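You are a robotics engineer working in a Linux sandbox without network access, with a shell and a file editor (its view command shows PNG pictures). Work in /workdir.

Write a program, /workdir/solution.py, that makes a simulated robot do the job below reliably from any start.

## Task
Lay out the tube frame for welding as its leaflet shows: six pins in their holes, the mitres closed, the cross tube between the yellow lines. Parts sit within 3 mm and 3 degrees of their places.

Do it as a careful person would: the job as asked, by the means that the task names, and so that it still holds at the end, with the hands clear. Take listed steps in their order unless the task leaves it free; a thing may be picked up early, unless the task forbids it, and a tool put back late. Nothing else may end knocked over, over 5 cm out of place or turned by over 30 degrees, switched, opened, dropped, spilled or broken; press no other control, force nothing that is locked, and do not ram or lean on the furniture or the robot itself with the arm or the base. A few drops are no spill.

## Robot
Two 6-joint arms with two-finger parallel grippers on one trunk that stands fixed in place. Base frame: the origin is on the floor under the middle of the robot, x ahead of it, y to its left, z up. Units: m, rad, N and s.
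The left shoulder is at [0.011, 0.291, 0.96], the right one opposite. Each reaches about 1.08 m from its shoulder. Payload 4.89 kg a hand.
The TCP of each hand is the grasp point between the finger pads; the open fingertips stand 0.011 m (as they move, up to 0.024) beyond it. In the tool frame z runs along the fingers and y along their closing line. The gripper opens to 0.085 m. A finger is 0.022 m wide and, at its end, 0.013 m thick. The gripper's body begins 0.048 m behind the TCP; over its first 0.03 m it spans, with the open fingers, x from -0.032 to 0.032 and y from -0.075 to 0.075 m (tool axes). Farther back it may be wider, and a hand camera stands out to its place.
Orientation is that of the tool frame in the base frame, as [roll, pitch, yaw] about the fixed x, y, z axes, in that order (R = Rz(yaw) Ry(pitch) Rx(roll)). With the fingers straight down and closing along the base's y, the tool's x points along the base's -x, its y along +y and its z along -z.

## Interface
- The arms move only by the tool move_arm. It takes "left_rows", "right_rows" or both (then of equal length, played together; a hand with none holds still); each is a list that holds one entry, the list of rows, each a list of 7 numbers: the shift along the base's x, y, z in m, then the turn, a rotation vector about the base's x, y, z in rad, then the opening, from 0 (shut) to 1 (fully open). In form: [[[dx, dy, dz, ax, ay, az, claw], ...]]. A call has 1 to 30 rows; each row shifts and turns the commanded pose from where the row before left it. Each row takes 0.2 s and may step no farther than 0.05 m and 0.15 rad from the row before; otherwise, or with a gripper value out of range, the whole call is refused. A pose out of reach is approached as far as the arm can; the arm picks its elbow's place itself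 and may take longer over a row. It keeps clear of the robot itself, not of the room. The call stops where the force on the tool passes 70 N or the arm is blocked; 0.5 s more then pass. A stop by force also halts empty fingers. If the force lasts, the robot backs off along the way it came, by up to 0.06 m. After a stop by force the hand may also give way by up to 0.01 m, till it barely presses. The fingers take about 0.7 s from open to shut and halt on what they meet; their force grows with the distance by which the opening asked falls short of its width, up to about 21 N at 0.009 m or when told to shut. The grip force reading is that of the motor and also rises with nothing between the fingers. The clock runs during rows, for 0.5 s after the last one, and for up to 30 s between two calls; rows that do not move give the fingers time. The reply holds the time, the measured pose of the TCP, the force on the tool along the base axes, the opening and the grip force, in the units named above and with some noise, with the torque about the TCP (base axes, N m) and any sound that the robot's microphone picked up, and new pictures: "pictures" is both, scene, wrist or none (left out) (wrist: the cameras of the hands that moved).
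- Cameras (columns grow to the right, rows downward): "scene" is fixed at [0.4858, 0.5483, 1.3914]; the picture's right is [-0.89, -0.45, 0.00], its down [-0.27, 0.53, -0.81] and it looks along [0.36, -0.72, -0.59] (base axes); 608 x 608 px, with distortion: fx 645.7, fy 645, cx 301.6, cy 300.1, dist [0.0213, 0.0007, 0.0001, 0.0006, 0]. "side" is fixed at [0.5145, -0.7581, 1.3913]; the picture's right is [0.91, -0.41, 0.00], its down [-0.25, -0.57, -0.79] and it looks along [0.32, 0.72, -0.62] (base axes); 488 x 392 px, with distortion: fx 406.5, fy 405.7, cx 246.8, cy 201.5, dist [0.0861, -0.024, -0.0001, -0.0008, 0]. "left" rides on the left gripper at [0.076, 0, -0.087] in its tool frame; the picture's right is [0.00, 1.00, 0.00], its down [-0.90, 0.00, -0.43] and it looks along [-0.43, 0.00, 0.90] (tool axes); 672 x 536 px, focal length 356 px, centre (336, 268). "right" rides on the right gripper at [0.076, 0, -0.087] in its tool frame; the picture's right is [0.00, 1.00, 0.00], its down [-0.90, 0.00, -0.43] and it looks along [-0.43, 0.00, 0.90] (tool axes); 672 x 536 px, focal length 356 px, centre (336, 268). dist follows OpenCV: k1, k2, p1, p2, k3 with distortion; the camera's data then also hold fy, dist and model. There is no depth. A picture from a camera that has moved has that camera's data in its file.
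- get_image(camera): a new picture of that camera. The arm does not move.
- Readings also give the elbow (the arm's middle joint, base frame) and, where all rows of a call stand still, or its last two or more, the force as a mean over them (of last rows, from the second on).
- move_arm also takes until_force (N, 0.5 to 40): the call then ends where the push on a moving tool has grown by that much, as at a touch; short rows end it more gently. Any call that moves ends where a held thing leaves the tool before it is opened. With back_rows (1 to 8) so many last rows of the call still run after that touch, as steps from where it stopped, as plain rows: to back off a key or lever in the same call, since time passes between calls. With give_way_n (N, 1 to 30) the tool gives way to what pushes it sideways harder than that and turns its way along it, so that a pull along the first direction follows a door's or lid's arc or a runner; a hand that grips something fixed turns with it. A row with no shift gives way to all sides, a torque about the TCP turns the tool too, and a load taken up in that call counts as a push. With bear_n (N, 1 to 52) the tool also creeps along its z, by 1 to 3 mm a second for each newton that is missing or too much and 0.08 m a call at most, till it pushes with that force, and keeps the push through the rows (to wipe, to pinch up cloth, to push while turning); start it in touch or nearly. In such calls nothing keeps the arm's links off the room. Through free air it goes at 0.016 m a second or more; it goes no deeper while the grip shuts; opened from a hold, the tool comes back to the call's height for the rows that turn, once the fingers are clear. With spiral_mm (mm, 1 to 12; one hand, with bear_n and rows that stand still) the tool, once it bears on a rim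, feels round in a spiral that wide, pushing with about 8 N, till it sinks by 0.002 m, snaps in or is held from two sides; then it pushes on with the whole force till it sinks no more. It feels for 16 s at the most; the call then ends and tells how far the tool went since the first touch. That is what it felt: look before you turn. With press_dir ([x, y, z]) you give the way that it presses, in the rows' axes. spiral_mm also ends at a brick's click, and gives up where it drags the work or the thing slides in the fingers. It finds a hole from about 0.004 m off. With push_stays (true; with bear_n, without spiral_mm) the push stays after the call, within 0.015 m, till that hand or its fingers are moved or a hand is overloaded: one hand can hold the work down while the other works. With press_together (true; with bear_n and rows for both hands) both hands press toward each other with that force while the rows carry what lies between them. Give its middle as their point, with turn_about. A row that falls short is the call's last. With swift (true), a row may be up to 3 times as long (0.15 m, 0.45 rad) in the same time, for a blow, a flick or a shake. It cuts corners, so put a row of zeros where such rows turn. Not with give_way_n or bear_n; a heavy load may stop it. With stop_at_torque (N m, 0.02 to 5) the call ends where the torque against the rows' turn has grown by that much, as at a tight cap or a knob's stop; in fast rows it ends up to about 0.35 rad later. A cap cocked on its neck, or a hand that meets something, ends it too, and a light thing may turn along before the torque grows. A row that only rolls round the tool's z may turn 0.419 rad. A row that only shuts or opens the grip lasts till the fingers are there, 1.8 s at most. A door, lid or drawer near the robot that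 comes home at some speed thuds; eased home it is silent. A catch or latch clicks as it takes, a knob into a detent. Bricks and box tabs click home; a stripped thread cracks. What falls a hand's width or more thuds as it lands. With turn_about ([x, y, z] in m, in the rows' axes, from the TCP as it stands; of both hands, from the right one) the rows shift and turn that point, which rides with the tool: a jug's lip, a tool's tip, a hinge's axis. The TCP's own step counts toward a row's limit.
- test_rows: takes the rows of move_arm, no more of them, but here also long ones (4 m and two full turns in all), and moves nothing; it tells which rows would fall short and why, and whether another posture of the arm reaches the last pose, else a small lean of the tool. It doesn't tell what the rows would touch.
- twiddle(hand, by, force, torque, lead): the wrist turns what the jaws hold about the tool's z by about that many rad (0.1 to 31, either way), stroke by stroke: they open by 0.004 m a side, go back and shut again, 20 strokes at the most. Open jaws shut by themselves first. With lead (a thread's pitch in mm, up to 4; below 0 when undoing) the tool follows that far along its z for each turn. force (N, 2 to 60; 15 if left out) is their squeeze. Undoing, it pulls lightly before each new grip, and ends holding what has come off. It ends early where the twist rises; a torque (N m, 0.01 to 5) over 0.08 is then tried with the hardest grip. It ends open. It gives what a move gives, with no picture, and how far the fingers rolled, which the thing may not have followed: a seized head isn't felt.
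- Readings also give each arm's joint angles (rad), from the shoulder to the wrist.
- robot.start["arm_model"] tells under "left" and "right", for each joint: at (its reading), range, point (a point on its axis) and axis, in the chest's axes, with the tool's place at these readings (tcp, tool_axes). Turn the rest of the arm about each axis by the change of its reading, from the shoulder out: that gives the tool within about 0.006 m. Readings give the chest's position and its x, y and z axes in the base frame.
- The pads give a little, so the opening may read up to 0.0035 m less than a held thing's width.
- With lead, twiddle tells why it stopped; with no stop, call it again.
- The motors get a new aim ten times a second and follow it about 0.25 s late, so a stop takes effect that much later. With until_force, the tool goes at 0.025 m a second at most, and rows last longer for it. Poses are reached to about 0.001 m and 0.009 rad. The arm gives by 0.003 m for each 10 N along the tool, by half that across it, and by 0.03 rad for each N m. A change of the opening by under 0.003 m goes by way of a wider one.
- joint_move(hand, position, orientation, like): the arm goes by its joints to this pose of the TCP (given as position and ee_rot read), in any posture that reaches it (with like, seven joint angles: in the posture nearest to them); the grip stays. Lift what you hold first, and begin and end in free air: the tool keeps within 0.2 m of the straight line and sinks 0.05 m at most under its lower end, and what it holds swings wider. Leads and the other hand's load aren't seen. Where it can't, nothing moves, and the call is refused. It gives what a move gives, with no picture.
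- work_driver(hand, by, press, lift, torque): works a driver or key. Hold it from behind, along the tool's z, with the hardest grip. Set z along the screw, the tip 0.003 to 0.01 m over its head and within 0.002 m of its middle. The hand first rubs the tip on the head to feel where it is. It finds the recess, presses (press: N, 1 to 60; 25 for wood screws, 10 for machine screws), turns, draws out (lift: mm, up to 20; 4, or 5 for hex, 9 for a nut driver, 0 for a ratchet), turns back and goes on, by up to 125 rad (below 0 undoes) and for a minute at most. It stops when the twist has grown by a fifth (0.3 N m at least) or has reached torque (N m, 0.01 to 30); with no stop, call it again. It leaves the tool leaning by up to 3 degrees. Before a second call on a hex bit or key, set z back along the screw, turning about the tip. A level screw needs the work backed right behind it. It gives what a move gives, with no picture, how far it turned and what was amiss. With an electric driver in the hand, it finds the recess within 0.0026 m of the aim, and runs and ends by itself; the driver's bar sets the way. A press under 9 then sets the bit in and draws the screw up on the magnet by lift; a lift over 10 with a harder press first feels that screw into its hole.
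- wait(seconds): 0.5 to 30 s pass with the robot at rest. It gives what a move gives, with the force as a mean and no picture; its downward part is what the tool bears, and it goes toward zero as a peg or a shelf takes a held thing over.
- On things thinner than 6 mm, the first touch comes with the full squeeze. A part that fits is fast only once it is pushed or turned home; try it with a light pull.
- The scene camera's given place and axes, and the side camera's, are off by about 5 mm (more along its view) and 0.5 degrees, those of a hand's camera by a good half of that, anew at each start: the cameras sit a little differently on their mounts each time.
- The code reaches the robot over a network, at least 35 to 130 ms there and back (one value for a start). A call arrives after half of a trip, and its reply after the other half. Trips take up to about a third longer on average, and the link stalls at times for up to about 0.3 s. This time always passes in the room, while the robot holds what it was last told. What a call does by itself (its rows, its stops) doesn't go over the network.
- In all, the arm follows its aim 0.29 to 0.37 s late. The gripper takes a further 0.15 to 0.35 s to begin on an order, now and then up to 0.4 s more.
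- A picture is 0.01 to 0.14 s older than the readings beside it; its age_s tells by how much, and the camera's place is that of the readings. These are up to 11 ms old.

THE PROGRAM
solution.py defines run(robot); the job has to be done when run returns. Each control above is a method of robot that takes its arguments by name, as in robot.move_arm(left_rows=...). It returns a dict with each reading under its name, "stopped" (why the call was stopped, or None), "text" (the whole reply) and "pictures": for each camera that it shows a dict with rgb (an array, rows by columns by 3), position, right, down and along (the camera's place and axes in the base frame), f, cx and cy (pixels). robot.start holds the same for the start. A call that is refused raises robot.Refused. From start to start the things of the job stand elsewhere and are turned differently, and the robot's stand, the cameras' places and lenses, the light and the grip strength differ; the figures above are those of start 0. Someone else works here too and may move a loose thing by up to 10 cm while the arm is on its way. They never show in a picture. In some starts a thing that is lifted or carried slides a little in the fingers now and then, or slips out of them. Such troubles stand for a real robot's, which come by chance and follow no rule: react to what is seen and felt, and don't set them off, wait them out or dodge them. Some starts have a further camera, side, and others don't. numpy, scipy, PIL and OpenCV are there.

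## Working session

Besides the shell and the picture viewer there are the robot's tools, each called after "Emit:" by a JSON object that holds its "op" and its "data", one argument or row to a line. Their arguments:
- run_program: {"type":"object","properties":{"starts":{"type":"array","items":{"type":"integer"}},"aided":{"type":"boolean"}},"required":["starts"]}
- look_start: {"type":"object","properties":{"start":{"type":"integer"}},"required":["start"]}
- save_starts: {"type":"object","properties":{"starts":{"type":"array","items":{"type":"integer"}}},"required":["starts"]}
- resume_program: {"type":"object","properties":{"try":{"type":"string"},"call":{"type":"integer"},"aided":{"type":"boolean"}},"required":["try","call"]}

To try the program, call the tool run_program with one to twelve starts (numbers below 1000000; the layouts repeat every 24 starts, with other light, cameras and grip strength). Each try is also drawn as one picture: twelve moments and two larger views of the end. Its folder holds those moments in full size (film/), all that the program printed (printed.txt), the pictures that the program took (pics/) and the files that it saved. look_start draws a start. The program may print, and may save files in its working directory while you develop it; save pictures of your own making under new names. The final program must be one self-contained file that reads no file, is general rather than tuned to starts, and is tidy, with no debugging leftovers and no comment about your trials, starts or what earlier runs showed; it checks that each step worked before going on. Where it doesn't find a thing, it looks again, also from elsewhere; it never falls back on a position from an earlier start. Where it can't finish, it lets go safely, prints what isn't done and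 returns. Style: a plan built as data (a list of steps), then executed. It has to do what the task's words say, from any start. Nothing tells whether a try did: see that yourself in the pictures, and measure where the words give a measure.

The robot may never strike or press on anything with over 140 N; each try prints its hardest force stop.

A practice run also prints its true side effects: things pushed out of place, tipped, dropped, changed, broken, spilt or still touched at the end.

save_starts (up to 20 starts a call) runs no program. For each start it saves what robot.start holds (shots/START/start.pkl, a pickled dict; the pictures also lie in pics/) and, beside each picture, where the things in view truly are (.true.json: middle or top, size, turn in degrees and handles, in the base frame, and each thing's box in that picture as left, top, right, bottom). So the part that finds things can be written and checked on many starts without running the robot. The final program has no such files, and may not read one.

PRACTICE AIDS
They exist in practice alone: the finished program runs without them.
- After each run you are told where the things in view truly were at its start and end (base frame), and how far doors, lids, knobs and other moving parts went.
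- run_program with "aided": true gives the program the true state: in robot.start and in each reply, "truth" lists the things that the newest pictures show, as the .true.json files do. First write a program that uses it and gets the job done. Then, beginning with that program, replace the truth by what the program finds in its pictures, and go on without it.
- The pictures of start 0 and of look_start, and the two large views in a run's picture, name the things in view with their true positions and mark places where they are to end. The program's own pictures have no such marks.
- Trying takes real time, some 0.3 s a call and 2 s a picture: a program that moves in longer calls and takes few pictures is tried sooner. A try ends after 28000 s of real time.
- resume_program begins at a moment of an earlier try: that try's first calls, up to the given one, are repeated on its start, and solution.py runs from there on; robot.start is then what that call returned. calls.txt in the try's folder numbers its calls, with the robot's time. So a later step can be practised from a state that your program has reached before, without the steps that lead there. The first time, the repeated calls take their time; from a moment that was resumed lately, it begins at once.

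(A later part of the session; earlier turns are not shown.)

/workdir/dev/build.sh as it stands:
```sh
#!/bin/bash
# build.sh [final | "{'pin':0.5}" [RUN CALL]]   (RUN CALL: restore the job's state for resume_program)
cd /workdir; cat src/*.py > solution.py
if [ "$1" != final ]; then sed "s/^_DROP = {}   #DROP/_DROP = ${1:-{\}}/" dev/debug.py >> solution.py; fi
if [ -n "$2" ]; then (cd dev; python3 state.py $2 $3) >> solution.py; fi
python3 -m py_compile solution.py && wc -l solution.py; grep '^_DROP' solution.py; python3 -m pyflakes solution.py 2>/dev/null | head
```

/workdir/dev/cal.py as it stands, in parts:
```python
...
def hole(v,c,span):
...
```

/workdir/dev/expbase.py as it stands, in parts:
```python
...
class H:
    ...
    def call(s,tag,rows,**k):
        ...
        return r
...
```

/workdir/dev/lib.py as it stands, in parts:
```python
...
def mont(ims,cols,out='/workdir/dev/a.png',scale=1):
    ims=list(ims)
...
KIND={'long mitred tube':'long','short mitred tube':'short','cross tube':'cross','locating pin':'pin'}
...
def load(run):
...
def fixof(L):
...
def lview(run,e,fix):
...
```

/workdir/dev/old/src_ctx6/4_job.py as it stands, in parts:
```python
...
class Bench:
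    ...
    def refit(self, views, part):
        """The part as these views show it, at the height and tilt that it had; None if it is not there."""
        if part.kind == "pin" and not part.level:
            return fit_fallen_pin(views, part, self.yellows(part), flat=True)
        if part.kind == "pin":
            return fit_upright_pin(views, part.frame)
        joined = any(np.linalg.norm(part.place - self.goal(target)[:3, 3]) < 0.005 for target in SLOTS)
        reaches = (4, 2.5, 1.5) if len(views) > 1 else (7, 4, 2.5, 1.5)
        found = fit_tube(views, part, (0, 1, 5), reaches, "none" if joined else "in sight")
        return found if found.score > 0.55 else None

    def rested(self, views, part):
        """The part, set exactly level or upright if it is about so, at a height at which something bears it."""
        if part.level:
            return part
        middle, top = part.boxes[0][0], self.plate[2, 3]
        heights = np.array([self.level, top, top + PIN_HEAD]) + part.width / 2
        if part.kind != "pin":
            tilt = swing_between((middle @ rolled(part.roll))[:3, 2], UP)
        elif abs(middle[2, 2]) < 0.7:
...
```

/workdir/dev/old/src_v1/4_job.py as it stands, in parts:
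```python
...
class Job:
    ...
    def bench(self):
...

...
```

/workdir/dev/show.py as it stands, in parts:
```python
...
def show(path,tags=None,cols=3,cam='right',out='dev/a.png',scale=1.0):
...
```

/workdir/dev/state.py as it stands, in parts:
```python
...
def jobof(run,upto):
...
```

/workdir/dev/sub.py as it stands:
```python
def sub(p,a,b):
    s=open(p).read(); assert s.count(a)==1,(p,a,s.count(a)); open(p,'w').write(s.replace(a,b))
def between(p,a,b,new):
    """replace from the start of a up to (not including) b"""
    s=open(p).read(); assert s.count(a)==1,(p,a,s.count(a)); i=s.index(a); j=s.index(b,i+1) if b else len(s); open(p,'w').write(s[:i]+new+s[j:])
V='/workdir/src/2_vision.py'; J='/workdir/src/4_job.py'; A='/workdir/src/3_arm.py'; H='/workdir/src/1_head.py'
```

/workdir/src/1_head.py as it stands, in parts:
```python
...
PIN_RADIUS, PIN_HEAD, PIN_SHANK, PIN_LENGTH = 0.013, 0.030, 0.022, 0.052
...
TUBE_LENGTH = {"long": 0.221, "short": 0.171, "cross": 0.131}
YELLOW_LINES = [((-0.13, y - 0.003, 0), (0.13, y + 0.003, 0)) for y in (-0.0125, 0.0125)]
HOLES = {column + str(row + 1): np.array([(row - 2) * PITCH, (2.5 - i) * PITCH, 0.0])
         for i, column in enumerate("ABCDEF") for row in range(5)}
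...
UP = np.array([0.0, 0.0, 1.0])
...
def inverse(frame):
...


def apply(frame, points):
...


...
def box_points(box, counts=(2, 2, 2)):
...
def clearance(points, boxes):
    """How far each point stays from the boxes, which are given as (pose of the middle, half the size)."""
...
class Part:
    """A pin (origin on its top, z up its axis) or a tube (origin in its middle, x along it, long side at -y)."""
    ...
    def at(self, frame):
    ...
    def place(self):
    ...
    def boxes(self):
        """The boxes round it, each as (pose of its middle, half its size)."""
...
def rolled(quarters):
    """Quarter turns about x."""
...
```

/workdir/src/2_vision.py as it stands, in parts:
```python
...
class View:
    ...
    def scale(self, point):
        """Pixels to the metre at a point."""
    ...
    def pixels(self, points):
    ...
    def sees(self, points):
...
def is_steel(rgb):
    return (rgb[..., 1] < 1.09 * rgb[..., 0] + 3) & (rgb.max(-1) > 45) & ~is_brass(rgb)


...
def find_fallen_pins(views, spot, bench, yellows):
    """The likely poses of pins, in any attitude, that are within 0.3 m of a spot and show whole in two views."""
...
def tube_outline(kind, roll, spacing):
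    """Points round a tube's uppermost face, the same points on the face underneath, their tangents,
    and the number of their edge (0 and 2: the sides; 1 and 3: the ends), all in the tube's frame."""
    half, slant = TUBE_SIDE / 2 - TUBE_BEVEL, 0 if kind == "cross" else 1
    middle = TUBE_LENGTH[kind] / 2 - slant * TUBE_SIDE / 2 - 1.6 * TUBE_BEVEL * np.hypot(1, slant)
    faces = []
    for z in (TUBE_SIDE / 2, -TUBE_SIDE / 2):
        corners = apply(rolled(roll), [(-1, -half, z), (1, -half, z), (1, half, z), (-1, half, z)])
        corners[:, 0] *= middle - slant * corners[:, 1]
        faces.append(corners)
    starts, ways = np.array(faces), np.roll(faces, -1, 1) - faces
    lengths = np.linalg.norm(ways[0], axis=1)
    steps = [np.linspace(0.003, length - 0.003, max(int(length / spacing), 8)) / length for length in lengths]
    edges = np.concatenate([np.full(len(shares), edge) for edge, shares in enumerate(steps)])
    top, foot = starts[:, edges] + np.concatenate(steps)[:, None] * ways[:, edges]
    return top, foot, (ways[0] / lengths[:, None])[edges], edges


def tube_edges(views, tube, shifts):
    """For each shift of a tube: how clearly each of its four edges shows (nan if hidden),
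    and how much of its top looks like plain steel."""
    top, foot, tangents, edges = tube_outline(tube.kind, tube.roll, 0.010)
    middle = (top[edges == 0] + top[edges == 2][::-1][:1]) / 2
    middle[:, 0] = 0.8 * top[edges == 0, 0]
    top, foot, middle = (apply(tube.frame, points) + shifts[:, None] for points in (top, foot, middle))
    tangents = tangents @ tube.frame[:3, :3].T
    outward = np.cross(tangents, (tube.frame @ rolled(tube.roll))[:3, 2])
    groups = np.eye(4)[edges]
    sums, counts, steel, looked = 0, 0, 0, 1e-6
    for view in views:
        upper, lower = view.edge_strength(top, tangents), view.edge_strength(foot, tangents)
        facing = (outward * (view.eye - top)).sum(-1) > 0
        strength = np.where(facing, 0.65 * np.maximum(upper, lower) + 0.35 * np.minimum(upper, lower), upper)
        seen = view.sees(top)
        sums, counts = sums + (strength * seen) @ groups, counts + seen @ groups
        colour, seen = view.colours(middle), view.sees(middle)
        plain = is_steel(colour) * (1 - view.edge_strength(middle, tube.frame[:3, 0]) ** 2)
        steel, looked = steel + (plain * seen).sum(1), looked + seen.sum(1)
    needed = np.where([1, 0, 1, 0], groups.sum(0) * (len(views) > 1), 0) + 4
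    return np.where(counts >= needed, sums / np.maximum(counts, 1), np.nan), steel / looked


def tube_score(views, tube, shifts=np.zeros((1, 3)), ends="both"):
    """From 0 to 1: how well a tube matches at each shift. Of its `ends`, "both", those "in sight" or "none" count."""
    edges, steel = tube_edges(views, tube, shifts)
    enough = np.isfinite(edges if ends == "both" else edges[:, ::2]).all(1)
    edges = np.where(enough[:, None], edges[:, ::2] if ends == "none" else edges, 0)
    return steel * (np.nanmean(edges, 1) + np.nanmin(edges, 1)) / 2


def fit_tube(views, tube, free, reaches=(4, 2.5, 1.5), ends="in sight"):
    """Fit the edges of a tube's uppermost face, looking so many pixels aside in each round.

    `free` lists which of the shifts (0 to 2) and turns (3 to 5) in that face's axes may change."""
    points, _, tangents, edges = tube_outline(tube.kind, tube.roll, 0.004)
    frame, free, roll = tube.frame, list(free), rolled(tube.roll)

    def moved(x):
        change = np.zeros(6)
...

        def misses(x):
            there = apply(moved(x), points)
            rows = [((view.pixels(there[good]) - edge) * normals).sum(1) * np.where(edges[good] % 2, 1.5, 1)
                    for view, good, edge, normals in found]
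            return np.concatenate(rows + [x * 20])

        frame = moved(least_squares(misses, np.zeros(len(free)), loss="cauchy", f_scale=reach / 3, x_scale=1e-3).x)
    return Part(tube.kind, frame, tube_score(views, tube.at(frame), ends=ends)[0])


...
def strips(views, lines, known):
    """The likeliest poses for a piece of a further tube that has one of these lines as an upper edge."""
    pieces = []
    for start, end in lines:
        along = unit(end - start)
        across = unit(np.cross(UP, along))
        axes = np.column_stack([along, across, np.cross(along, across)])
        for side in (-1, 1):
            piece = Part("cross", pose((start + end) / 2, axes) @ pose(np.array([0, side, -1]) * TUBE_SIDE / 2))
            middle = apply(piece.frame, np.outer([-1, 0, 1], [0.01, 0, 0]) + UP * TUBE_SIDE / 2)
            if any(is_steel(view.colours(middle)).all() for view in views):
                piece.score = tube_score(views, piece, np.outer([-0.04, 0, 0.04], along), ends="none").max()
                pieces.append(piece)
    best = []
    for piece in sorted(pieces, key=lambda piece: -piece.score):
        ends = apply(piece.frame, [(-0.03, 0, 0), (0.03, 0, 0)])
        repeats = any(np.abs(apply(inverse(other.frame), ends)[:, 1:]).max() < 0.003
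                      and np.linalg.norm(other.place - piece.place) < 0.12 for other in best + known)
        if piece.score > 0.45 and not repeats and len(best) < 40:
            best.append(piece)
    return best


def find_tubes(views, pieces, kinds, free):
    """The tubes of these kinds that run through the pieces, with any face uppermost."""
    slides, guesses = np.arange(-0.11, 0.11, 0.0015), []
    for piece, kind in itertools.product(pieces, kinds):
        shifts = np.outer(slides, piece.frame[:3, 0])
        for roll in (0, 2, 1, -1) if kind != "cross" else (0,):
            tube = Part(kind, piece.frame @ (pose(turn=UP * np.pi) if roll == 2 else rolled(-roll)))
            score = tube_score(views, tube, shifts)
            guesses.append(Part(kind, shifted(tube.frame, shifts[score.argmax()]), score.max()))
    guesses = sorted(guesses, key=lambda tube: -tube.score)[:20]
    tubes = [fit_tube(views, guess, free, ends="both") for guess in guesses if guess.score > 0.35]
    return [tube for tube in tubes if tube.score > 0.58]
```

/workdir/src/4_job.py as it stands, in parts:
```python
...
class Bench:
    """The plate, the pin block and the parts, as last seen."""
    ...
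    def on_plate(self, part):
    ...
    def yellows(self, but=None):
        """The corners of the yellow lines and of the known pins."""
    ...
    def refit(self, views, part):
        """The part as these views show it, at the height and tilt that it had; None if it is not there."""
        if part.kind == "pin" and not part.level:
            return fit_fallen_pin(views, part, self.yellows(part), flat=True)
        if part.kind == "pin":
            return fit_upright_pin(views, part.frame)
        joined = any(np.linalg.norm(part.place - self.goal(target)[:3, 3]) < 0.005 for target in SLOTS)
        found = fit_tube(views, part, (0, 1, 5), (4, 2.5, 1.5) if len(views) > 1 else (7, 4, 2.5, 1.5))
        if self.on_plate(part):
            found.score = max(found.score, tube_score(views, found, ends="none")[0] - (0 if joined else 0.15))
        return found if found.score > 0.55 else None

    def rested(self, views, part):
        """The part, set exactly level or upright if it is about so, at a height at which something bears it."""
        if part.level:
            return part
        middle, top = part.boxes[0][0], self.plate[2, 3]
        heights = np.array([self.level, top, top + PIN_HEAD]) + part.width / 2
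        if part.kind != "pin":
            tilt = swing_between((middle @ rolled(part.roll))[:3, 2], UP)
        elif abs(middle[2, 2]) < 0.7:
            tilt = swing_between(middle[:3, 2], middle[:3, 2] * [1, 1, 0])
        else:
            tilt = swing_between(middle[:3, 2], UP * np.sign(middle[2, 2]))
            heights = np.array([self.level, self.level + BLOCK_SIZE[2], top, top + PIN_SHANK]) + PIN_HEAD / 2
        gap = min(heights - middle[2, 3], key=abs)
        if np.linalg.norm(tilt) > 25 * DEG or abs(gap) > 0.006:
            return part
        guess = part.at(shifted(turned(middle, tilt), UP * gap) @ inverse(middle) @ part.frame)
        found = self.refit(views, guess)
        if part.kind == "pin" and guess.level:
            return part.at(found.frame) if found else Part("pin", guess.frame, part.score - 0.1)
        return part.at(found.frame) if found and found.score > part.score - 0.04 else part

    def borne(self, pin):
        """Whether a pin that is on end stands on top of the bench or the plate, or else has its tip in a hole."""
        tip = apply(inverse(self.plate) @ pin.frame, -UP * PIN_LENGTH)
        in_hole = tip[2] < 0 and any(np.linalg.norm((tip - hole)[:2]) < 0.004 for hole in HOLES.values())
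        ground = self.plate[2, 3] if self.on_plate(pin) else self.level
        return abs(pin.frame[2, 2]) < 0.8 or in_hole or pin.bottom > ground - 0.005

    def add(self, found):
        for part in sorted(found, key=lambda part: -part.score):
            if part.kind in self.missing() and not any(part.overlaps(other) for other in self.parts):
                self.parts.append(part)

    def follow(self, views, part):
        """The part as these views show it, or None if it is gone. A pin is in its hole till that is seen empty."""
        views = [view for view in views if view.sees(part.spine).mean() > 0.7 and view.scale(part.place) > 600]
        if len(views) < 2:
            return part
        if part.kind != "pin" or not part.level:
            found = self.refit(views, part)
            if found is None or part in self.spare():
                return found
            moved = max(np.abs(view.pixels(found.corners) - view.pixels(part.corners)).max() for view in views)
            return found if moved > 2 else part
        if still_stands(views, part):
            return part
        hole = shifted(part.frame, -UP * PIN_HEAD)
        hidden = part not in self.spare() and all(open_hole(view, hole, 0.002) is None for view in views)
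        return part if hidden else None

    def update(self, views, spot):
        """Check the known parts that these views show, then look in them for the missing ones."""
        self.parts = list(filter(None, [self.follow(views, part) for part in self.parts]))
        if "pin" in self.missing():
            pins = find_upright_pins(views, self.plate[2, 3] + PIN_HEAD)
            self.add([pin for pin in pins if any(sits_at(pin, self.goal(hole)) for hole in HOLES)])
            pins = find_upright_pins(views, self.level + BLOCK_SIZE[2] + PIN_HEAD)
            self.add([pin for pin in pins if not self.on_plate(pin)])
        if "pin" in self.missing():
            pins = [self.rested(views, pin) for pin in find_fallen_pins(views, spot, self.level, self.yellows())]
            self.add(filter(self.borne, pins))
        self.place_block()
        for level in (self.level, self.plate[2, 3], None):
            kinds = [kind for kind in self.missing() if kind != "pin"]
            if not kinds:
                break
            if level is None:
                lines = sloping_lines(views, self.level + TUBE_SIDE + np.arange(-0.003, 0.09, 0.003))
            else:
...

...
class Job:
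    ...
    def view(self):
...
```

```bash
cd /workdir/dev; python3 log.py 022_start42 395 462 | cut -c1-220; cat v2.py
```

```text
395 977s lay/pick [759.9 -134.6 777.6] y0 l18 F[0.2 -0.1 -0.0] o32.0
396 978s pick/steer [759.8 -134.5 772.5] y0 l18 F[0.3 0.4 0.2] o32.0
397 980s pick/steer [759.9 -134.6 768.6] y0 l18 F[0.2 0.2 -0.3] o32.0
398 982s pick/set_jaws [759.9 -134.6 768.7] y0 l18 F[-0.2 -0.1 0.4] o20.2 PIC <short [-4 -0 -19] y180 t180>
399 983s pick/steer [759.8 -135.1 781.1] y0 l18 F[0.0 -0.1 -1.8] o20.2
400 985s pick/steer [760.3 -134.9 794.2] y0 l18 F[0.0 0.4 -1.2] o20.2
400   # pick  -> short[-1.3 -0.2 19.4]h-180.0/t162.2(0.85) 
401 992s carry/travel [780.9 185.6 878.7] y180 l18 F[0.1 -0.1 -1.6] o20.2
402 993s carry/travel [781.0 185.3 878.5] y180 l18 F[-0.1 0.1 -1.5] o20.2 PIC <short [4 -0 -18] y0 t180>
402   # check_hold  -> short[-1.5 0.1 19.3]h180.0/t162.2(0.88) 
403 995s put/travel [781.8 184.4 877.9] y180 l18 F[-0.1 0.1 -1.9] o20.2
404 997s put/seat_tube [775.2 190.4 851.6] y175 l18 F[-0.2 0.1 -1.8] o20.2
405 999s put/seat_tube [776.0 189.5 847.3] y175 l18 F[0.2 -0.1 -1.6] o20.2
406 1000s put/seat_tube [776.1 189.4 844.5] y174 l18 F[0.0 0.2 -1.6] o20.2
407 1002s put/seat_tube [775.7 190.2 841.8] y175 l18 F[0.1 0.2 -1.8] o20.2
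408 1003s put/seat_tube [775.4 189.0 839.1] y175 l18 F[-0.1 0.2 -1.5] o20.2
409 1005s put/seat_tube [775.8 190.0 836.2] y175 l18 F[0.0 -0.1 -1.8] o20.2
410 1006s put/seat_tube [775.9 190.3 832.6] y175 l18 F[0.3 0.0 -1.6] o20.2
411 1008s put/seat_tube [775.0 189.5 830.3] y174 l18 F[-0.2 0.1 0.7] o20.2
412 1009s put/seat_tube [775.9 189.3 830.3] y175 l18 F[-1.2 0.5 2.6] o20.2
413 1011s put/seat_tube [777.8 189.4 829.2] y175 l18 F[-1.2 0.4 2.9] o20.2
414 1012s put/seat_tube [778.7 189.2 829.4] y175 l18 F[-0.8 0.5 1.0] o20.2
415 1014s put/seat_tube [778.6 188.9 829.6] y175 l18 F[0.5 -0.8 0.8] o20.2
416 1015s put/seat_tube [779.7 190.0 829.4] y175 l18 F[-0.2 0.2 0.1] o20.2
417 1017s put/seat_tube [780.2 188.9 829.5] y175 l18 F[-0.9 1.4 0.1] o20.2
418 1019s carry/travel [782.7 186.5 878.4] y180 l18 F[-0.1 0.2 -1.6] o20.2 PIC <short [4 -1 -18] y0 t179>
418   # check_hold  -> short[-1.8 0.1 19.3]h180.0/t162.2(0.86) 
419 1021s put/travel [782.3 184.5 878.2] y180 l18 F[-0.2 -0.1 -1.4] o20.2
420 1023s put/seat_tube [774.9 190.1 851.1] y175 l18 F[-0.1 -0.1 -1.7] o20.2
421 1024s seat_tube/settle [775.6 189.4 850.6] y175 l18 F[-0.2 -0.2 -1.8] o20.2
422 1026s put/seat_tube [775.8 189.4 847.8] y175 l18 F[-0.1 0.3 -1.7] o20.2
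423 1028s put/seat_tube [775.9 189.1 845.4] y175 l18 F[-0.1 -0.1 -2.0] o20.2
424 1029s put/seat_tube [776.1 190.6 841.5] y175 l18 F[0.1 -0.1 -1.4] o20.2
425 1030s put/seat_tube [776.1 189.3 839.0] y175 l18 F[-0.1 0.1 -1.6] o20.2
426 1032s put/seat_tube [776.3 189.7 835.8] y175 l18 F[0.1 -0.1 -1.6] o20.2
427 1034s put/seat_tube [776.3 189.8 832.3] y175 l18 F[0.1 -0.2 -1.6] o20.2
428 1035s put/seat_tube [775.2 190.1 829.6] y175 l18 F[0.1 0.0 -1.5] o20.2
429 1037s put/seat_tube [776.0 189.6 829.0] y175 l18 F[-0.6 0.1 2.7] o20.2
430 1038s put/seat_tube [776.8 189.3 826.9] y175 l18 F[-1.1 -0.1 3.0] o20.2
431 1040s put/seat_tube [777.0 189.8 826.5] y175 l18 F[-0.9 0.2 3.0] o20.2
432 1041s put/seat_tube [778.2 189.4 825.9] y175 l18 F[-0.1 0.1 2.3] o20.2
433 1043s put/seat_tube [779.2 189.3 826.2] y175 l18 F[-1.0 0.3 0.9] o20.2
434 1044s put/seat_tube [779.3 189.2 826.2] y175 l18 F[-0.2 0.2 0.5] o20.2
435 1046s put/seat_tube [781.6 189.5 825.9] y175 l18 F[-0.2 -0.1 -0.6] o20.2
436 1048s carry/travel [781.4 185.0 878.0] y180 l18 F[-0.1 -0.2 -1.9] o20.2 PIC <short [5 0 -18] y0 t176>
436   # check_hold  -> short[-0.7 -0.0 20.2]h179.8/t156.7(0.81) 
437 1050s put/travel [778.6 185.1 879.0] y180 l23 F[0.0 -0.1 -1.8] o20.2
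438 1052s put/seat_tube [773.3 190.3 851.7] y175 l23 F[0.1 0.0 -2.2] o20.2
439 1054s put/seat_tube [772.2 190.2 847.4] y174 l23 F[0.3 0.1 -1.6] o20.2
440 1055s put/seat_tube [772.1 190.1 844.7] y175 l23 F[0.1 0.2 -1.5] o20.2
441 1056s put/seat_tube [773.0 189.3 841.6] y175 l23 F[0.1 -0.1 -1.9] o20.2
442 1058s put/seat_tube [773.1 189.1 839.2] y175 l23 F[0.2 -0.1 -1.8] o20.2
443 1060s put/seat_tube [772.6 189.9 834.9] y175 l24 F[0.1 -0.1 -1.9] o20.2
444 1061s put/seat_tube [772.7 190.1 832.4] y175 l23 F[0.1 0.1 -1.7] o20.2
445 1063s put/seat_tube [772.6 189.8 831.0] y175 l23 F[0.8 0.3 1.4] o20.2
446 1064s put/seat_tube [773.0 189.9 829.4] y175 l24 F[-0.6 0.6 2.1] o20.2
447 1066s put/seat_tube [774.8 189.8 829.1] y175 l23 F[-0.5 -0.4 1.0] o20.2
448 1067s put/seat_tube [774.8 189.9 829.2] y175 l23 F[-0.4 -0.8 0.5] o20.2
449 1069s put/seat_tube [777.1 189.5 829.6] y175 l23 F[-0.3 0.1 -1.6] o20.2
450 1070s put/seat_tube [775.4 189.4 828.7] y175 l23 F[1.3 0.1 2.5] o20.2
451 1072s put/seat_tube [776.1 189.7 825.9] y175 l23 F[-0.4 -0.1 3.0] o20.2
452 1073s put/seat_tube [777.7 189.9 826.1] y175 l23 F[-0.6 -0.6 1.4] o20.2
452   # lay short column A -> Failed('the part does not go in') 
453 1078s let_go/travel [750.4 -135.7 878.5] y179 l24 F[0.0 -0.4 -2.1] o20.2
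454 1084s complete/let_go [749.2 -134.6 767.7] y179 l24 F[0.4 0.8 -0.3] o20.2 STOP touch
455 1086s release/set_jaws [749.1 -134.1 767.3] y180 l24 F[-0.2 0.0 -0.0] o32.6
456 1087s let_go/release [749.5 -135.1 802.1] y180 l24 F[0.0 -0.4 0.4] o32.6
457 1089s release/travel [749.8 -134.6 880.8] y180 l24 F[-0.1 -0.2 0.1] o32.6 PIC
458 1090s complete/let_go [748.5 -134.4 908.9] y180 l24 F[-0.1 0.1 0.0] o32.6
459 1092s let_go/travel [748.5 -134.4 908.8] y180 l24 F[0.1 -0.1 -0.1] o32.6
460 1095s look/travel [677.8 229.4 949.1] y161 l29 F[-0.3 0.3 0.4] o85.2 PIC
461 1096s look/travel [638.0 203.9 949.5] y160 l39 F[-0.2 -0.1 0.1] o85.2 PIC
462 1099s look/travel [716.4 140.7 968.4] y155 l7 F[0.3 0.1 -0.0] o85.2 PIC
462   # update 13s n=11 gone: long[710.0 84.1 791.8]h-89.8/t0.0(0.82) new: long[710.5 80.8 791.8]h-90.1/t0.0(0.79) short[786.2 84.1 774.8]h-179.9/t104.0(0.58)
462   # pick  -> None 
from lib import *
# usage: run n1,n2,... [cols scale]
run=sys.argv[1]; st,L=load(run); ns=[int(x) for x in sys.argv[2].split(',')]
ims=[]
for n in ns:
    im=rgbof(run,call(L,n))[:,:,::-1].copy(); cv2.putText(im,str(n),(5,20),0,0.7,(0,0,255),2); ims.append(im)
mont(ims,int(sys.argv[3]) if len(sys.argv)>3 else min(3,len(ims)),scale=float(sys.argv[4]) if len(sys.argv)>4 else 0.8)
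```

```bash
cd /workdir/dev; python3 v2.py 022_start42 402,460,461,462 2 1.0; python3 log.py 022_start42 326 394 | grep -E '#|PIC' | cut -c1-220; python3 - <<'EOF'
from state import *
j=jobof('022_start42',452)
for p in j.bench.parts: print(p.kind,p.place*1000,p.frame[:3,:3].round(2).tolist())
EOF
```

```text
326 846s release/travel [793.7 -133.4 876.9] y180 l5 F[-0.0 -0.1 0.3] o32.5 PIC
327 848s look/travel [693.7 -64.0 960.4] y164 l19 F[-0.2 -0.2 -0.1] o85.1 PIC
328 850s look/travel [616.1 -120.5 949.0] y160 l39 F[-0.5 -0.6 0.4] o85.1 PIC
329 852s look/travel [693.5 -180.5 965.8] y155 l7 F[0.3 0.2 -0.2] o85.1 PIC
329   # update 2s n=11 gone: long[839.4 87.8 791.8]h75.5/t0.0(0.83) new: long[838.3 86.3 791.8]h75.6/t0.0(0.78) short[755.1 -134.8 749.8]h0.1/t0.0(0.85)
329   # lay long row 5 -> None 
331 865s pick/travel [839.2 80.2 879.5] y256 l24 F[-0.0 0.3 -0.1] o32.0 PIC
331   # refit  -> long[839.7 88.0 791.8]h75.5/t0.0(0.89) 
332 867s lay/pick [837.7 82.0 846.7] y255 l24 F[0.0 -0.1 -0.1] o32.0 PIC
332   # refit  -> long[839.6 88.5 791.8]h75.5/t0.0(0.88) 
335 873s pick/set_jaws [837.0 81.6 810.8] y255 l24 F[0.0 -0.3 0.3] o20.4 PIC <long [2 6 -19] y75 t0>
337   # pick  -> long[-1.1 0.0 20.3]h-0.2/t155.9(0.89) 
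338 878s carry/travel [863.6 77.6 878.0] y270 l24 F[0.0 -0.0 -1.8] o20.4 PIC <long [0 7 -19] y90 t0>
338   # check_hold  -> long[-1.2 0.0 20.3]h-0.1/t155.9(0.74) 
358 909s put/true_up [859.0 78.0 811.3] y270 l24 F[-0.0 0.1 -2.1] o20.4 PIC <long [0 7 -19] y90 t0>
362 916s release/travel [862.1 76.5 879.7] y270 l24 F[-0.3 0.3 0.2] o32.6 PIC
362   # refit  -> long[863.2 84.6 791.8]h89.9/t0.0(0.87) 
362   # lay long row 5 -> None 
363 918s pick/travel [713.2 81.8 877.6] y270 l18 F[-0.7 -0.3 -0.1] o32.6 PIC
363   # refit  -> long[713.2 85.6 791.8]h-89.7/t0.0(0.82) 
364 920s lay/pick [713.8 81.3 846.4] y270 l18 F[-0.0 -0.1 0.1] o32.6 PIC
364   # refit  -> long[713.4 81.7 791.8]h-89.7/t0.0(0.87) 
367 926s pick/set_jaws [713.1 77.6 811.2] y270 l18 F[-0.0 -0.1 -0.0] o20.3 PIC <long [-0 25 -19] y-90 t0>
369   # pick  -> long[1.3 -0.1 20.9]h179.7/t161.6(0.91) 
370 931s carry/travel [710.2 75.5 878.5] y270 l18 F[-0.3 -0.2 -2.2] o20.3 PIC <long [-0 26 -19] y-90 t0>
370   # check_hold  -> long[3.9 -0.2 21.7]h179.8/t161.6(0.83) 
387 958s put/true_up [713.9 74.3 811.3] y270 l19 F[0.2 0.0 -1.7] o20.3 PIC <long [0 26 -19] y-90 t0>
392 966s release/travel [709.2 74.8 878.4] y270 l18 F[-0.0 -0.0 0.2] o32.0 PIC
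392   # refit  -> long[710.0 84.1 791.8]h-89.8/t0.0(0.82) 
392   # lay long row 1 -> None 
393 970s pick/travel [759.6 -135.5 878.0] y0 l18 F[0.2 -0.4 -0.1] o32.0 PIC
393   # refit  -> short[755.5 -135.2 749.8]h0.1/t0.0(0.85) 
394 975s lay/pick [761.5 -136.5 803.0] y360 l18 F[0.3 0.0 -0.3] o32.0 PIC
394   # refit  -> short[755.1 -135.0 749.8]h0.0/t0.0(0.83) 
short [ 793.8071 -356.7378  749.8149] [[1.0, 0.03, 0.0], [-0.03, 1.0, 0.0], [0.0, 0.0, 1.0]]
cross [ 750.5308 -289.0791  749.8149] [[-0.97, 0.25, 0.0], [-0.25, -0.97, 0.0], [0.0, 0.0, 1.0]]
pin [686.1799 159.7022 811.8149] [[1.0, 0.0, 0.0], [0.0, 1.0, 0.0], [0.0, 0.0, 1.0]]
pin [686.3225   9.0019 811.8149] [[1.0, 0.0, 0.0], [0.0, 1.0, 0.0], [0.0, 0.0, 1.0]]
pin [735.9705 -40.2453 811.8149] [[1.0, 0.0, 0.0], [0.0, 1.0, 0.0], [0.0, 0.0, 1.0]]
pin [836.6983 210.1129 811.8149] [[1.0, 0.0, 0.0], [0.0, 1.0, 0.0], [0.0, 0.0, 1.0]]
pin [885.939  159.6359 811.8149] [[1.0, 0.0, 0.0], [0.0, 1.0, 0.0], [0.0, 0.0, 1.0]]
pin [886.3094  10.4686 811.8149] [[1.0, 0.0, 0.0], [0.0, 1.0, 0.0], [0.0, 0.0, 1.0]]
short [ 755.1365 -134.7648  749.8149] [[1.0, -0.0, 0.0], [0.0, 1.0, 0.0], [0.0, 0.0, 1.0]]
long [863.2222  84.616  791.8149] [[0.0, -1.0, 0.0], [1.0, 0.0, 0.0], [0.0, 0.0, 1.0]]
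long [710.0315  84.1097 791.8149] [[0.0, 1.0, 0.0], [-1.0, 0.0, 0.0], [0.0, 0.0, 1.0]]
```

View /workdir/dev/a.png

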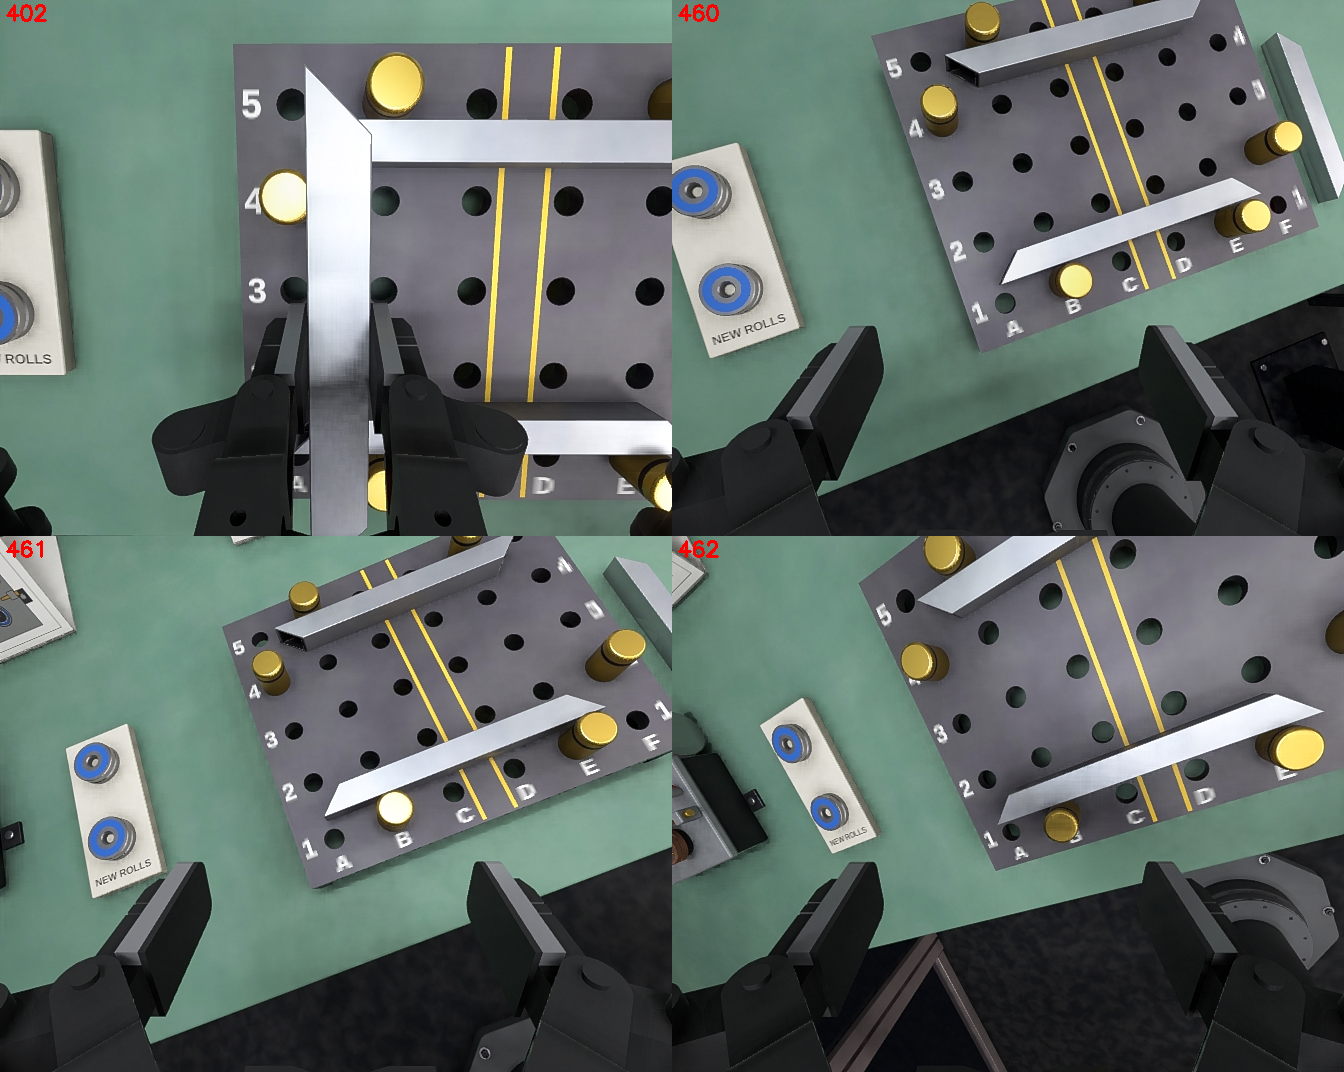

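```bash
cd /workdir/dev; python3 v2.py 022_start42 662,663,664,668,669,670 3 0.7; python3 - <<'EOF'
from state import *
run='022_start42'; st,L=load(run)
j=jobof(run,665); b=j.bench
for ns in ((662,663,664),(668,669,670),(673,674,675),(676,677,678)):
  vs=[lview(run,call(L,k),j.fix) for k in ns]
  for p in b.parts:
    if p.kind=='pin': continue
    views=[v for v in vs if v.sees(p.spine).mean()>0.7 and v.scale(p.place)>600]
    if len(views)<2: continue
    f=fit_tube(views,p,(0,1,5)); e,s=tube_edges(views,f,np.zeros((1,3)))
    print(ns[-1],p.kind,(p.place*1000).round(1),(f.place*1000).round(1),len(views),e.round(2),s.round(2),[round(v.scale(p.place)) for v in views])
print([(t['name'],t['centre'],t['yaw'],t['tilt']) for t in call(L,664)['truth'] if 'tube' in t['name']])
EOF
```

```text
664 cross [ 750.6 -288.9  749.8] [ 750.6 -288.9  749.8] 2 [[0.87 0.87 0.85 0.82]] [1.] [883, 1133]
664 long [862.6  83.2 791.8] [862.7  83.1 791.8] 3 [[0.9  0.89 0.74 0.8 ]] [1.] [1541, 1133, 1213]
664 long [709.4  85.4 791.8] [709.3  84.9 791.8] 2 [[0.9  0.9  0.8  0.76]] [0.99] [1380, 1106]
664 short [785.9 184.8 791.8] [785.5 184.3 791.8] 3 [[0.89 0.47 0.83 0.81]] [0.99] [1663, 1194, 1035]
664 short [786.5 -99.3 749.8] [786.5 -99.3 749.8] 3 [[0.71 0.56 0.76 0.57]] [0.99] [1050, 1081, 1270]
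670 cross [ 750.6 -288.9  749.8] [ 750.6 -289.2  749.8] 3 [[0.86 0.88 0.88 0.85]] [1.] [933, 1148, 1393]
670 long [862.6  83.2 791.8] [862.6  82.2 791.8] 2 [[0.87 0.9  0.68 0.77]] [1.] [1148, 1068]
670 short [785.9 184.8 791.8] [789.4 183.5 791.8] 2 [[ nan  nan 0.8  0.58]] [0.99] [1209, 929]
670 short [786.5 -99.3 749.8] [786.  -99.5 749.8] 3 [[0.82 0.57 0.86 0.57]] [0.98] [1122, 1093, 1118]
675 cross [ 750.6 -288.9  749.8] [ 750.6 -289.   749.8] 3 [[0.83 0.84 0.87 0.85]] [1.] [1003, 1087, 1366]
675 long [862.6  83.2 791.8] [861.9  81.1 791.8] 2 [[0.85  nan 0.62 0.8 ]] [1.] [1097, 1052]
675 long [709.4  85.4 791.8] [708.6  84.2 791.8] 2 [[0.77 0.79 0.87 0.09]] [1.] [1240, 974]
675 short [786.5 -99.3 749.8] [786.  -99.6 749.8] 3 [[0.79 0.42 0.81 0.56]] [0.99] [1223, 1043, 1101]
678 cross [ 750.6 -288.9  749.8] [ 750.  -288.7  749.8] 2 [[0.86 0.83 0.79 0.77]] [1.] [913, 990]
678 long [862.6  83.2 791.8] [861.4  82.8 791.8] 2 [[0.86 0.84 0.65 0.8 ]] [0.99] [992, 1119]
678 long [709.4  85.4 791.8] [708.5  84.8 791.8] 3 [[0.72 0.9  0.9  0.37]] [1.] [1452, 1106, 1031]
678 short [785.9 184.8 791.8] [784.3 183.9 791.8] 2 [[0.87 0.2  0.78 0.85]] [0.99] [1035, 968]
678 short [786.5 -99.3 749.8] [785.3 -99.2 749.8] 3 [[0.66 0.74 0.82 0.52]] [0.99] [1092, 950, 1170]
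[('long mitred tube', [0.863, 0.083, 0.792], 90.0, 0), ('short mitred tube', [0.785, 0.185, 0.792], 0.0, 180), ('short mitred tube', [0.786, -0.1, 0.75], -1.0, 90), ('long mitred tube', [0.709, 0.085, 0.792], -90.0, 0), ('cross tube', [0.751, -0.289, 0.75], 14.0, 0)]
```

View /workdir/dev/a.png

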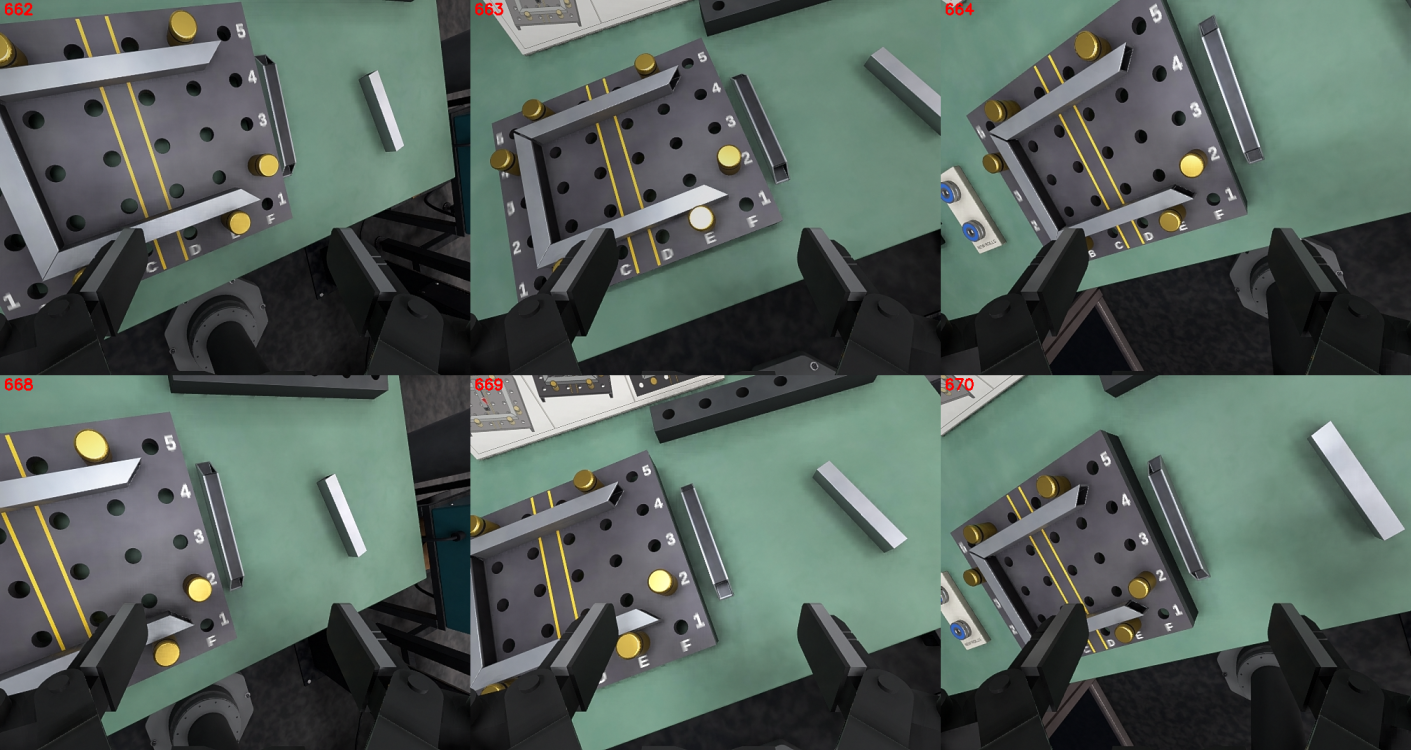

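```bash
cd /workdir/dev; python3 - <<'EOF'
from state import *
run='022_start42'; st,L=load(run)
j=jobof(run,664); b=j.bench
p=[p for p in b.parts if p.kind=='short' and p.place[2]<0.76][0]
v=lview(run,call(L,665),j.fix)
f=fit_tube([v],p,(0,1,5),(7,4,2.5,1.5)); e,s=tube_edges([v],f,np.zeros((1,3))); print(p.place,f.place,e,s,f.score,p.roll)
im=v.rgb[:,:,::-1].astype('u1').copy(); raw=im.copy()
top,foot,_,_=tube_outline(f.kind,f.roll,0.004)
for u in v.pixels(apply(f.frame,top)): cv2.circle(im,(int(round(u[0])),int(round(u[1]))),0,(0,0,255),-1)
mont([raw,im],2,scale=1.1)
EOF
```

```text
[ 0.7865 -0.0993  0.7498] [ 0.7855 -0.0995  0.7498] [[0.872  0.4366 0.9258 0.7707]] [0.7314] 0.4344063949348837 -1
```

View /workdir/dev/a.png

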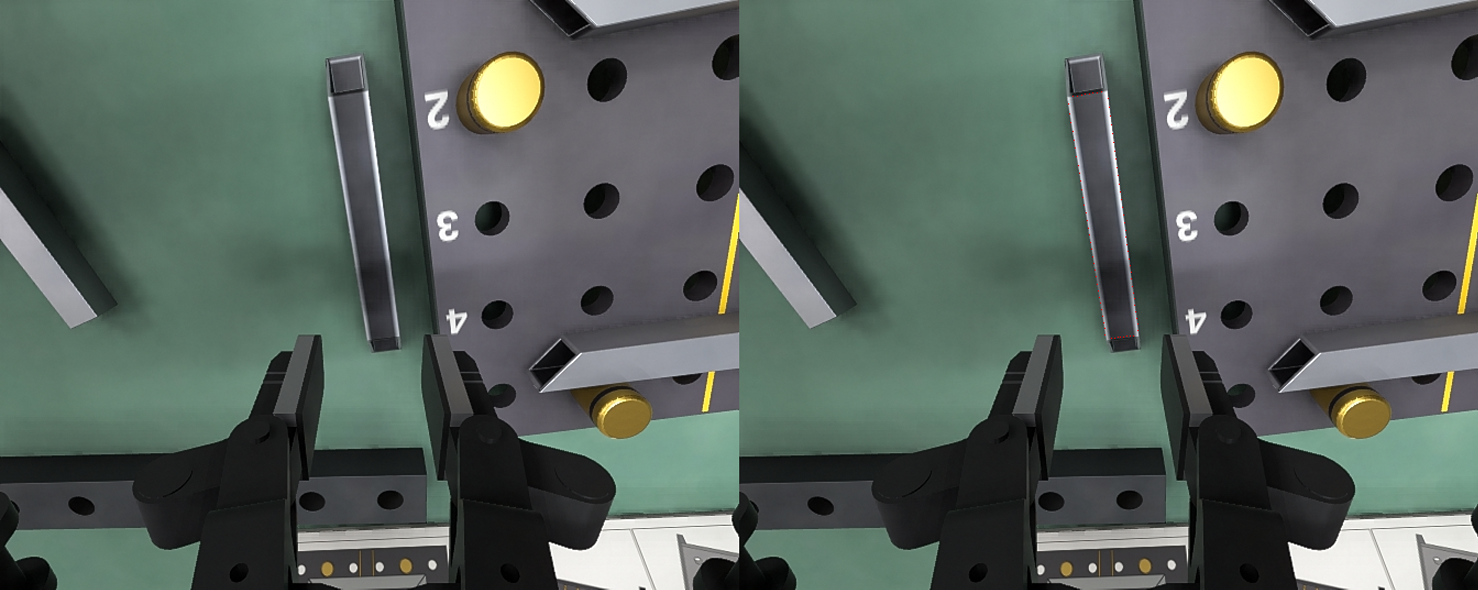

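```bash
cd /workdir/dev; cat > e.py <<'EOF'
from sub import *
sub(V,'(rgb.max(-1) > 45)','(rgb.max(-1) > 32)')
sub(V,'''    outward = np.cross(tangents, (tube.frame @ rolled(tube.roll))[:3, 2])
''','''    outward = np.cross(foot - top, tangents)
''')
sub(V,'''    and the number of their edge (0 and 2: the sides; 1 and 3: the ends), all in the tube's frame."""''','''    and the number of their edge, all in the tube's frame."""''')
between(V,'def tube_score(','def fit_tube(','''def tube_score(views, tube, shifts=np.zeros((1, 3)), needed=SIDES + ENDS, extra=()):
    """From 0 to 1: how well a tube matches at each shift. Its `extra` edges count only where they are in sight."""
    edges, steel = tube_edges(views, tube, shifts)
    edges = np.where(np.isfinite(edges[:, needed]).all(1, keepdims=True), edges[:, needed + extra], 0)
    return steel * (np.nanmean(edges, 1) + np.nanmin(edges, 1)) / 2


''')
sub(V,'def fit_tube(views, tube, free, reaches=(4, 2.5, 1.5), ends="in sight"):','def fit_tube(views, tube, free, reaches=(4, 2.5, 1.5), needed=SIDES, extra=ENDS):')
sub(V,'tube_score(views, tube.at(frame), ends=ends)[0])','tube_score(views, tube.at(frame), needed=needed, extra=extra)[0])')
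sub(V,'along), ends="none").max()','along), SIDES).max()')
sub(V,'fit_tube(views, guess, free, ends="both") for','fit_tube(views, guess, free, needed=SIDES + ENDS, extra=()) for')
sub(H,'''YELLOW_LINES = [''','''SIDES, ENDS = (0, 2), (1, 3)  # the numbers of the edges round a tube's face
YELLOW_LINES = [''')
between(J,'''        joined = any(''','''    def rested(''','''        reaches = (4, 2.5, 1.5) if len(views) > 1 else (7, 4, 2.5, 1.5)
        found = fit_tube(views, part, (0, 1, 5), reaches, extra=self.free_ends(part))
        return found if found.score > 0.55 else None

    def free_ends(self, tube):
        """The ends of a tube that do not meet another tube, and so have to show."""
        points, _, _, edges = tube_outline(tube.kind, tube.roll, 0.010)
        others = [other.boxes[0] for other in self.parts if other is not tube and other.kind != "pin"]
        gaps = clearance(apply(tube.frame, points), others)
        return tuple(end for end in ENDS if np.median(gaps[edges == end]) > 0.003)

''')
between(J,'''    def borne(''','''    def add(''','''    def possible(self, part):
        """Whether a part stays out of the bench and the plate, but for a pin that has its tip in a hole."""
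        ground = self.plate[2, 3] if self.on_plate(part) else self.level
        if part.kind != "pin" or abs(part.frame[2, 2]) < 0.8:
            return part.boxes[0][0][2, 3] > ground - 0.002
        tip = apply(inverse(self.plate) @ part.frame, -UP * PIN_LENGTH)
        in_hole = tip[2] < 0 and any(np.linalg.norm((tip - hole)[:2]) < 0.004 for hole in HOLES.values())
        return in_hole or part.bottom > ground - 0.005

''')
sub(J,'''        for part in sorted(found, key=lambda part: -part.score):''','''        for part in sorted(filter(self.possible, found), key=lambda part: -part.score):''')
sub(J,'''            pins = [self.rested(views, pin) for pin in find_fallen_pins(views, spot, self.level, self.yellows())]
            self.add(filter(self.borne, pins))
''','''            self.add([self.rested(views, pin) for pin in find_fallen_pins(views, spot, self.level, self.yellows())])
''')
sub(J,'''        views = [view for view in views if view.sees(part.spine).mean() > 0.7 and view.scale(part.place) > 600]
''','''        flanks = part.spine + box_points(np.outer([-0.01, 0.01], [1, 1, 1]))[:, None]
        views = [view for view in views if view.sees(flanks).mean(1).min() > 0.75 and view.scale(part.place) > 600]
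''')
EOF
python3 e.py; awk 'length>120{print FILENAME": "FNR}' ../src/*.py; ./build.sh
cat > t_follow.py <<'EOF'
# replay every update and single-view refit of aided runs against the truth
from lib import *
from multiprocessing import Pool
def tubes(L,ns):
    T=[]
    for k in ns:
        for t in call(L,k).get('truth',[]):
            if KIND.get(t['name'],'pin')!='pin' and not any(np.linalg.norm(np.array(t['centre'])-u['centre'])<0.005 for u in T): T.append(t)
    return T
def err(p,T):
    c=[t for t in T if KIND[t['name']]==p.kind]
    return min([np.linalg.norm(np.array(t['centre'])-p.place) for t in c]+[9])
f=lambda p:f"{p.kind}{(p.place*1000).round(1).tolist()} r{p.roll} s{p.score:.2f}"
def one(run):
    st,L=load(run); plate,fix=fixof(L); n=0; out=[]; cnt=0; known=None; scores=[]
    for e in L:
        n=e.get('n',n)
        if e.get('note')=='update' and e.get('before'):
            vs=[lview(run,call(L,k),fix) for k in (n-2,n-1,n)]; T=tubes(L,(n,n-1,n-2))
            b=Bench(plate); b.parts=[Part(p['kind'],p['frame'],p['score']) for p in e['before']]
            for p in b.parts:
                if p.kind=='pin': continue
                calls=[]; r=b.refit; b.refit=lambda v,q:(calls.append(1),r(v,q))[1]; q=b.follow(vs,p); del b.refit
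                if not calls: continue
                cnt+=1
                if q is None and err(p,T)<0.003: out.append(f'{run} {n} LOST {f(p)} err {err(p,T)*1e3:.1f}')
                if q is not None and err(q,T)>0.003: out.append(f'{run} {n} WRONG {f(q)} err {err(q,T)*1e3:.1f}')
        if e.get('loose') is not None: known=e['loose']
        if e.get('note')=='refit' and e.get('out') and e['out']['kind']!='pin' and call(L,n).get('pictures'):
            v=lview(run,call(L,n),fix); T=tubes(L,(n,)); p=Part(e['out']['kind'],e['out']['frame'])
            b=Bench(plate); b.parts=[Part(o['kind'],o['frame']) for o in known if np.linalg.norm(o['frame'][:3,3]-p.place)>0.015]
            q=b.refit([v],p); cnt+=1
            if q is None and err(p,T)<0.003: out.append(f'{run} {n} single LOST {f(p)} err {err(p,T)*1e3:.1f} {tube_edges([v],p,np.zeros((1,3)))}')
            if q is not None and err(q,T)>0.003: out.append(f'{run} {n} single WRONG {f(q)} err {err(q,T)*1e3:.1f}')
            if q is not None: scores.append(q.score)
    return out+[f'{run} checked {cnt}, lowest single scores {np.sort(scores)[:3].round(2)}']
if __name__=='__main__':
    for o in Pool(2).map(one,[r.split('/')[-1] for r in sorted(glob.glob('/workdir/runs/'+sys.argv[1]))]): print('\n'.join(o))
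EOF
time python3 t_follow.py '022_*'
```

```text
1528 solution.py
_DROP = {}
022_start25 317 LOST short[707.8, -298.7, 749.7] r0 s0.76 err 2.7
022_start25 320 LOST cross[769.9, -372.5, 749.7] r0 s0.69 err 0.6
022_start25 446 single LOST cross[785.2, -84.8, 801.3] r0 s0.00 err 1.1 (array([[0.8886, 0.1091, 0.8735, 0.9343]]), array([1.]))
022_start25 447 single LOST cross[785.1, -84.9, 801.3] r0 s0.00 err 1.1 (array([[0.8786, 0.2522, 0.8718, 0.9347]]), array([0.9995]))
022_start25 checked 66, lowest single scores [0.67 0.8  0.8 ]
022_start26 checked 45, lowest single scores [0.66 0.68 0.74]
022_start27 checked 42, lowest single scores [0.76 0.76 0.8 ]
022_start31 checked 47, lowest single scores [0.78 0.78 0.79]
022_start40 checked 49, lowest single scores [0.78 0.78 0.8 ]
022_start41 checked 45, lowest single scores [0.68 0.81 0.81]
022_start42 678 LOST long[709.4, 85.4, 791.8] r0 s0.89 err 0.6
022_start42 680 single WRONG short[781.7, 184.8, 791.8] r1 s0.78 err 3.3
022_start42 697 LOST short[785.3, -99.2, 749.8] r-1 s0.59 err 1.1
022_start42 706 WRONG short[784.9, 85.3, 773.5] r1 s0.63 err 112.5
022_start42 715 WRONG short[787.7, 84.8, 773.5] r-1 s0.62 err 115.0
022_start42 724 WRONG short[787.6, 86.0, 773.6] r-1 s0.62 err 115.0
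022_start42 733 WRONG short[787.7, 84.9, 773.5] r-1 s0.63 err 115.0
022_start42 742 WRONG short[787.9, 85.8, 773.5] r-1 s0.63 err 115.3
022_start42 751 WRONG short[787.5, 86.1, 773.6] r-1 s0.63 err 115.0
022_start42 760 WRONG short[787.7, 84.5, 773.5] r-1 s0.63 err 115.0
022_start42 769 WRONG short[787.7, 84.7, 773.5] r-1 s0.62 err 115.0
022_start42 checked 113, lowest single scores [0.74 0.78 0.82]
022_start43 checked 35, lowest single scores [0.8  0.82 0.82]
real	0m24.488s
user	0m40.093s
sys	0m1.395s
```

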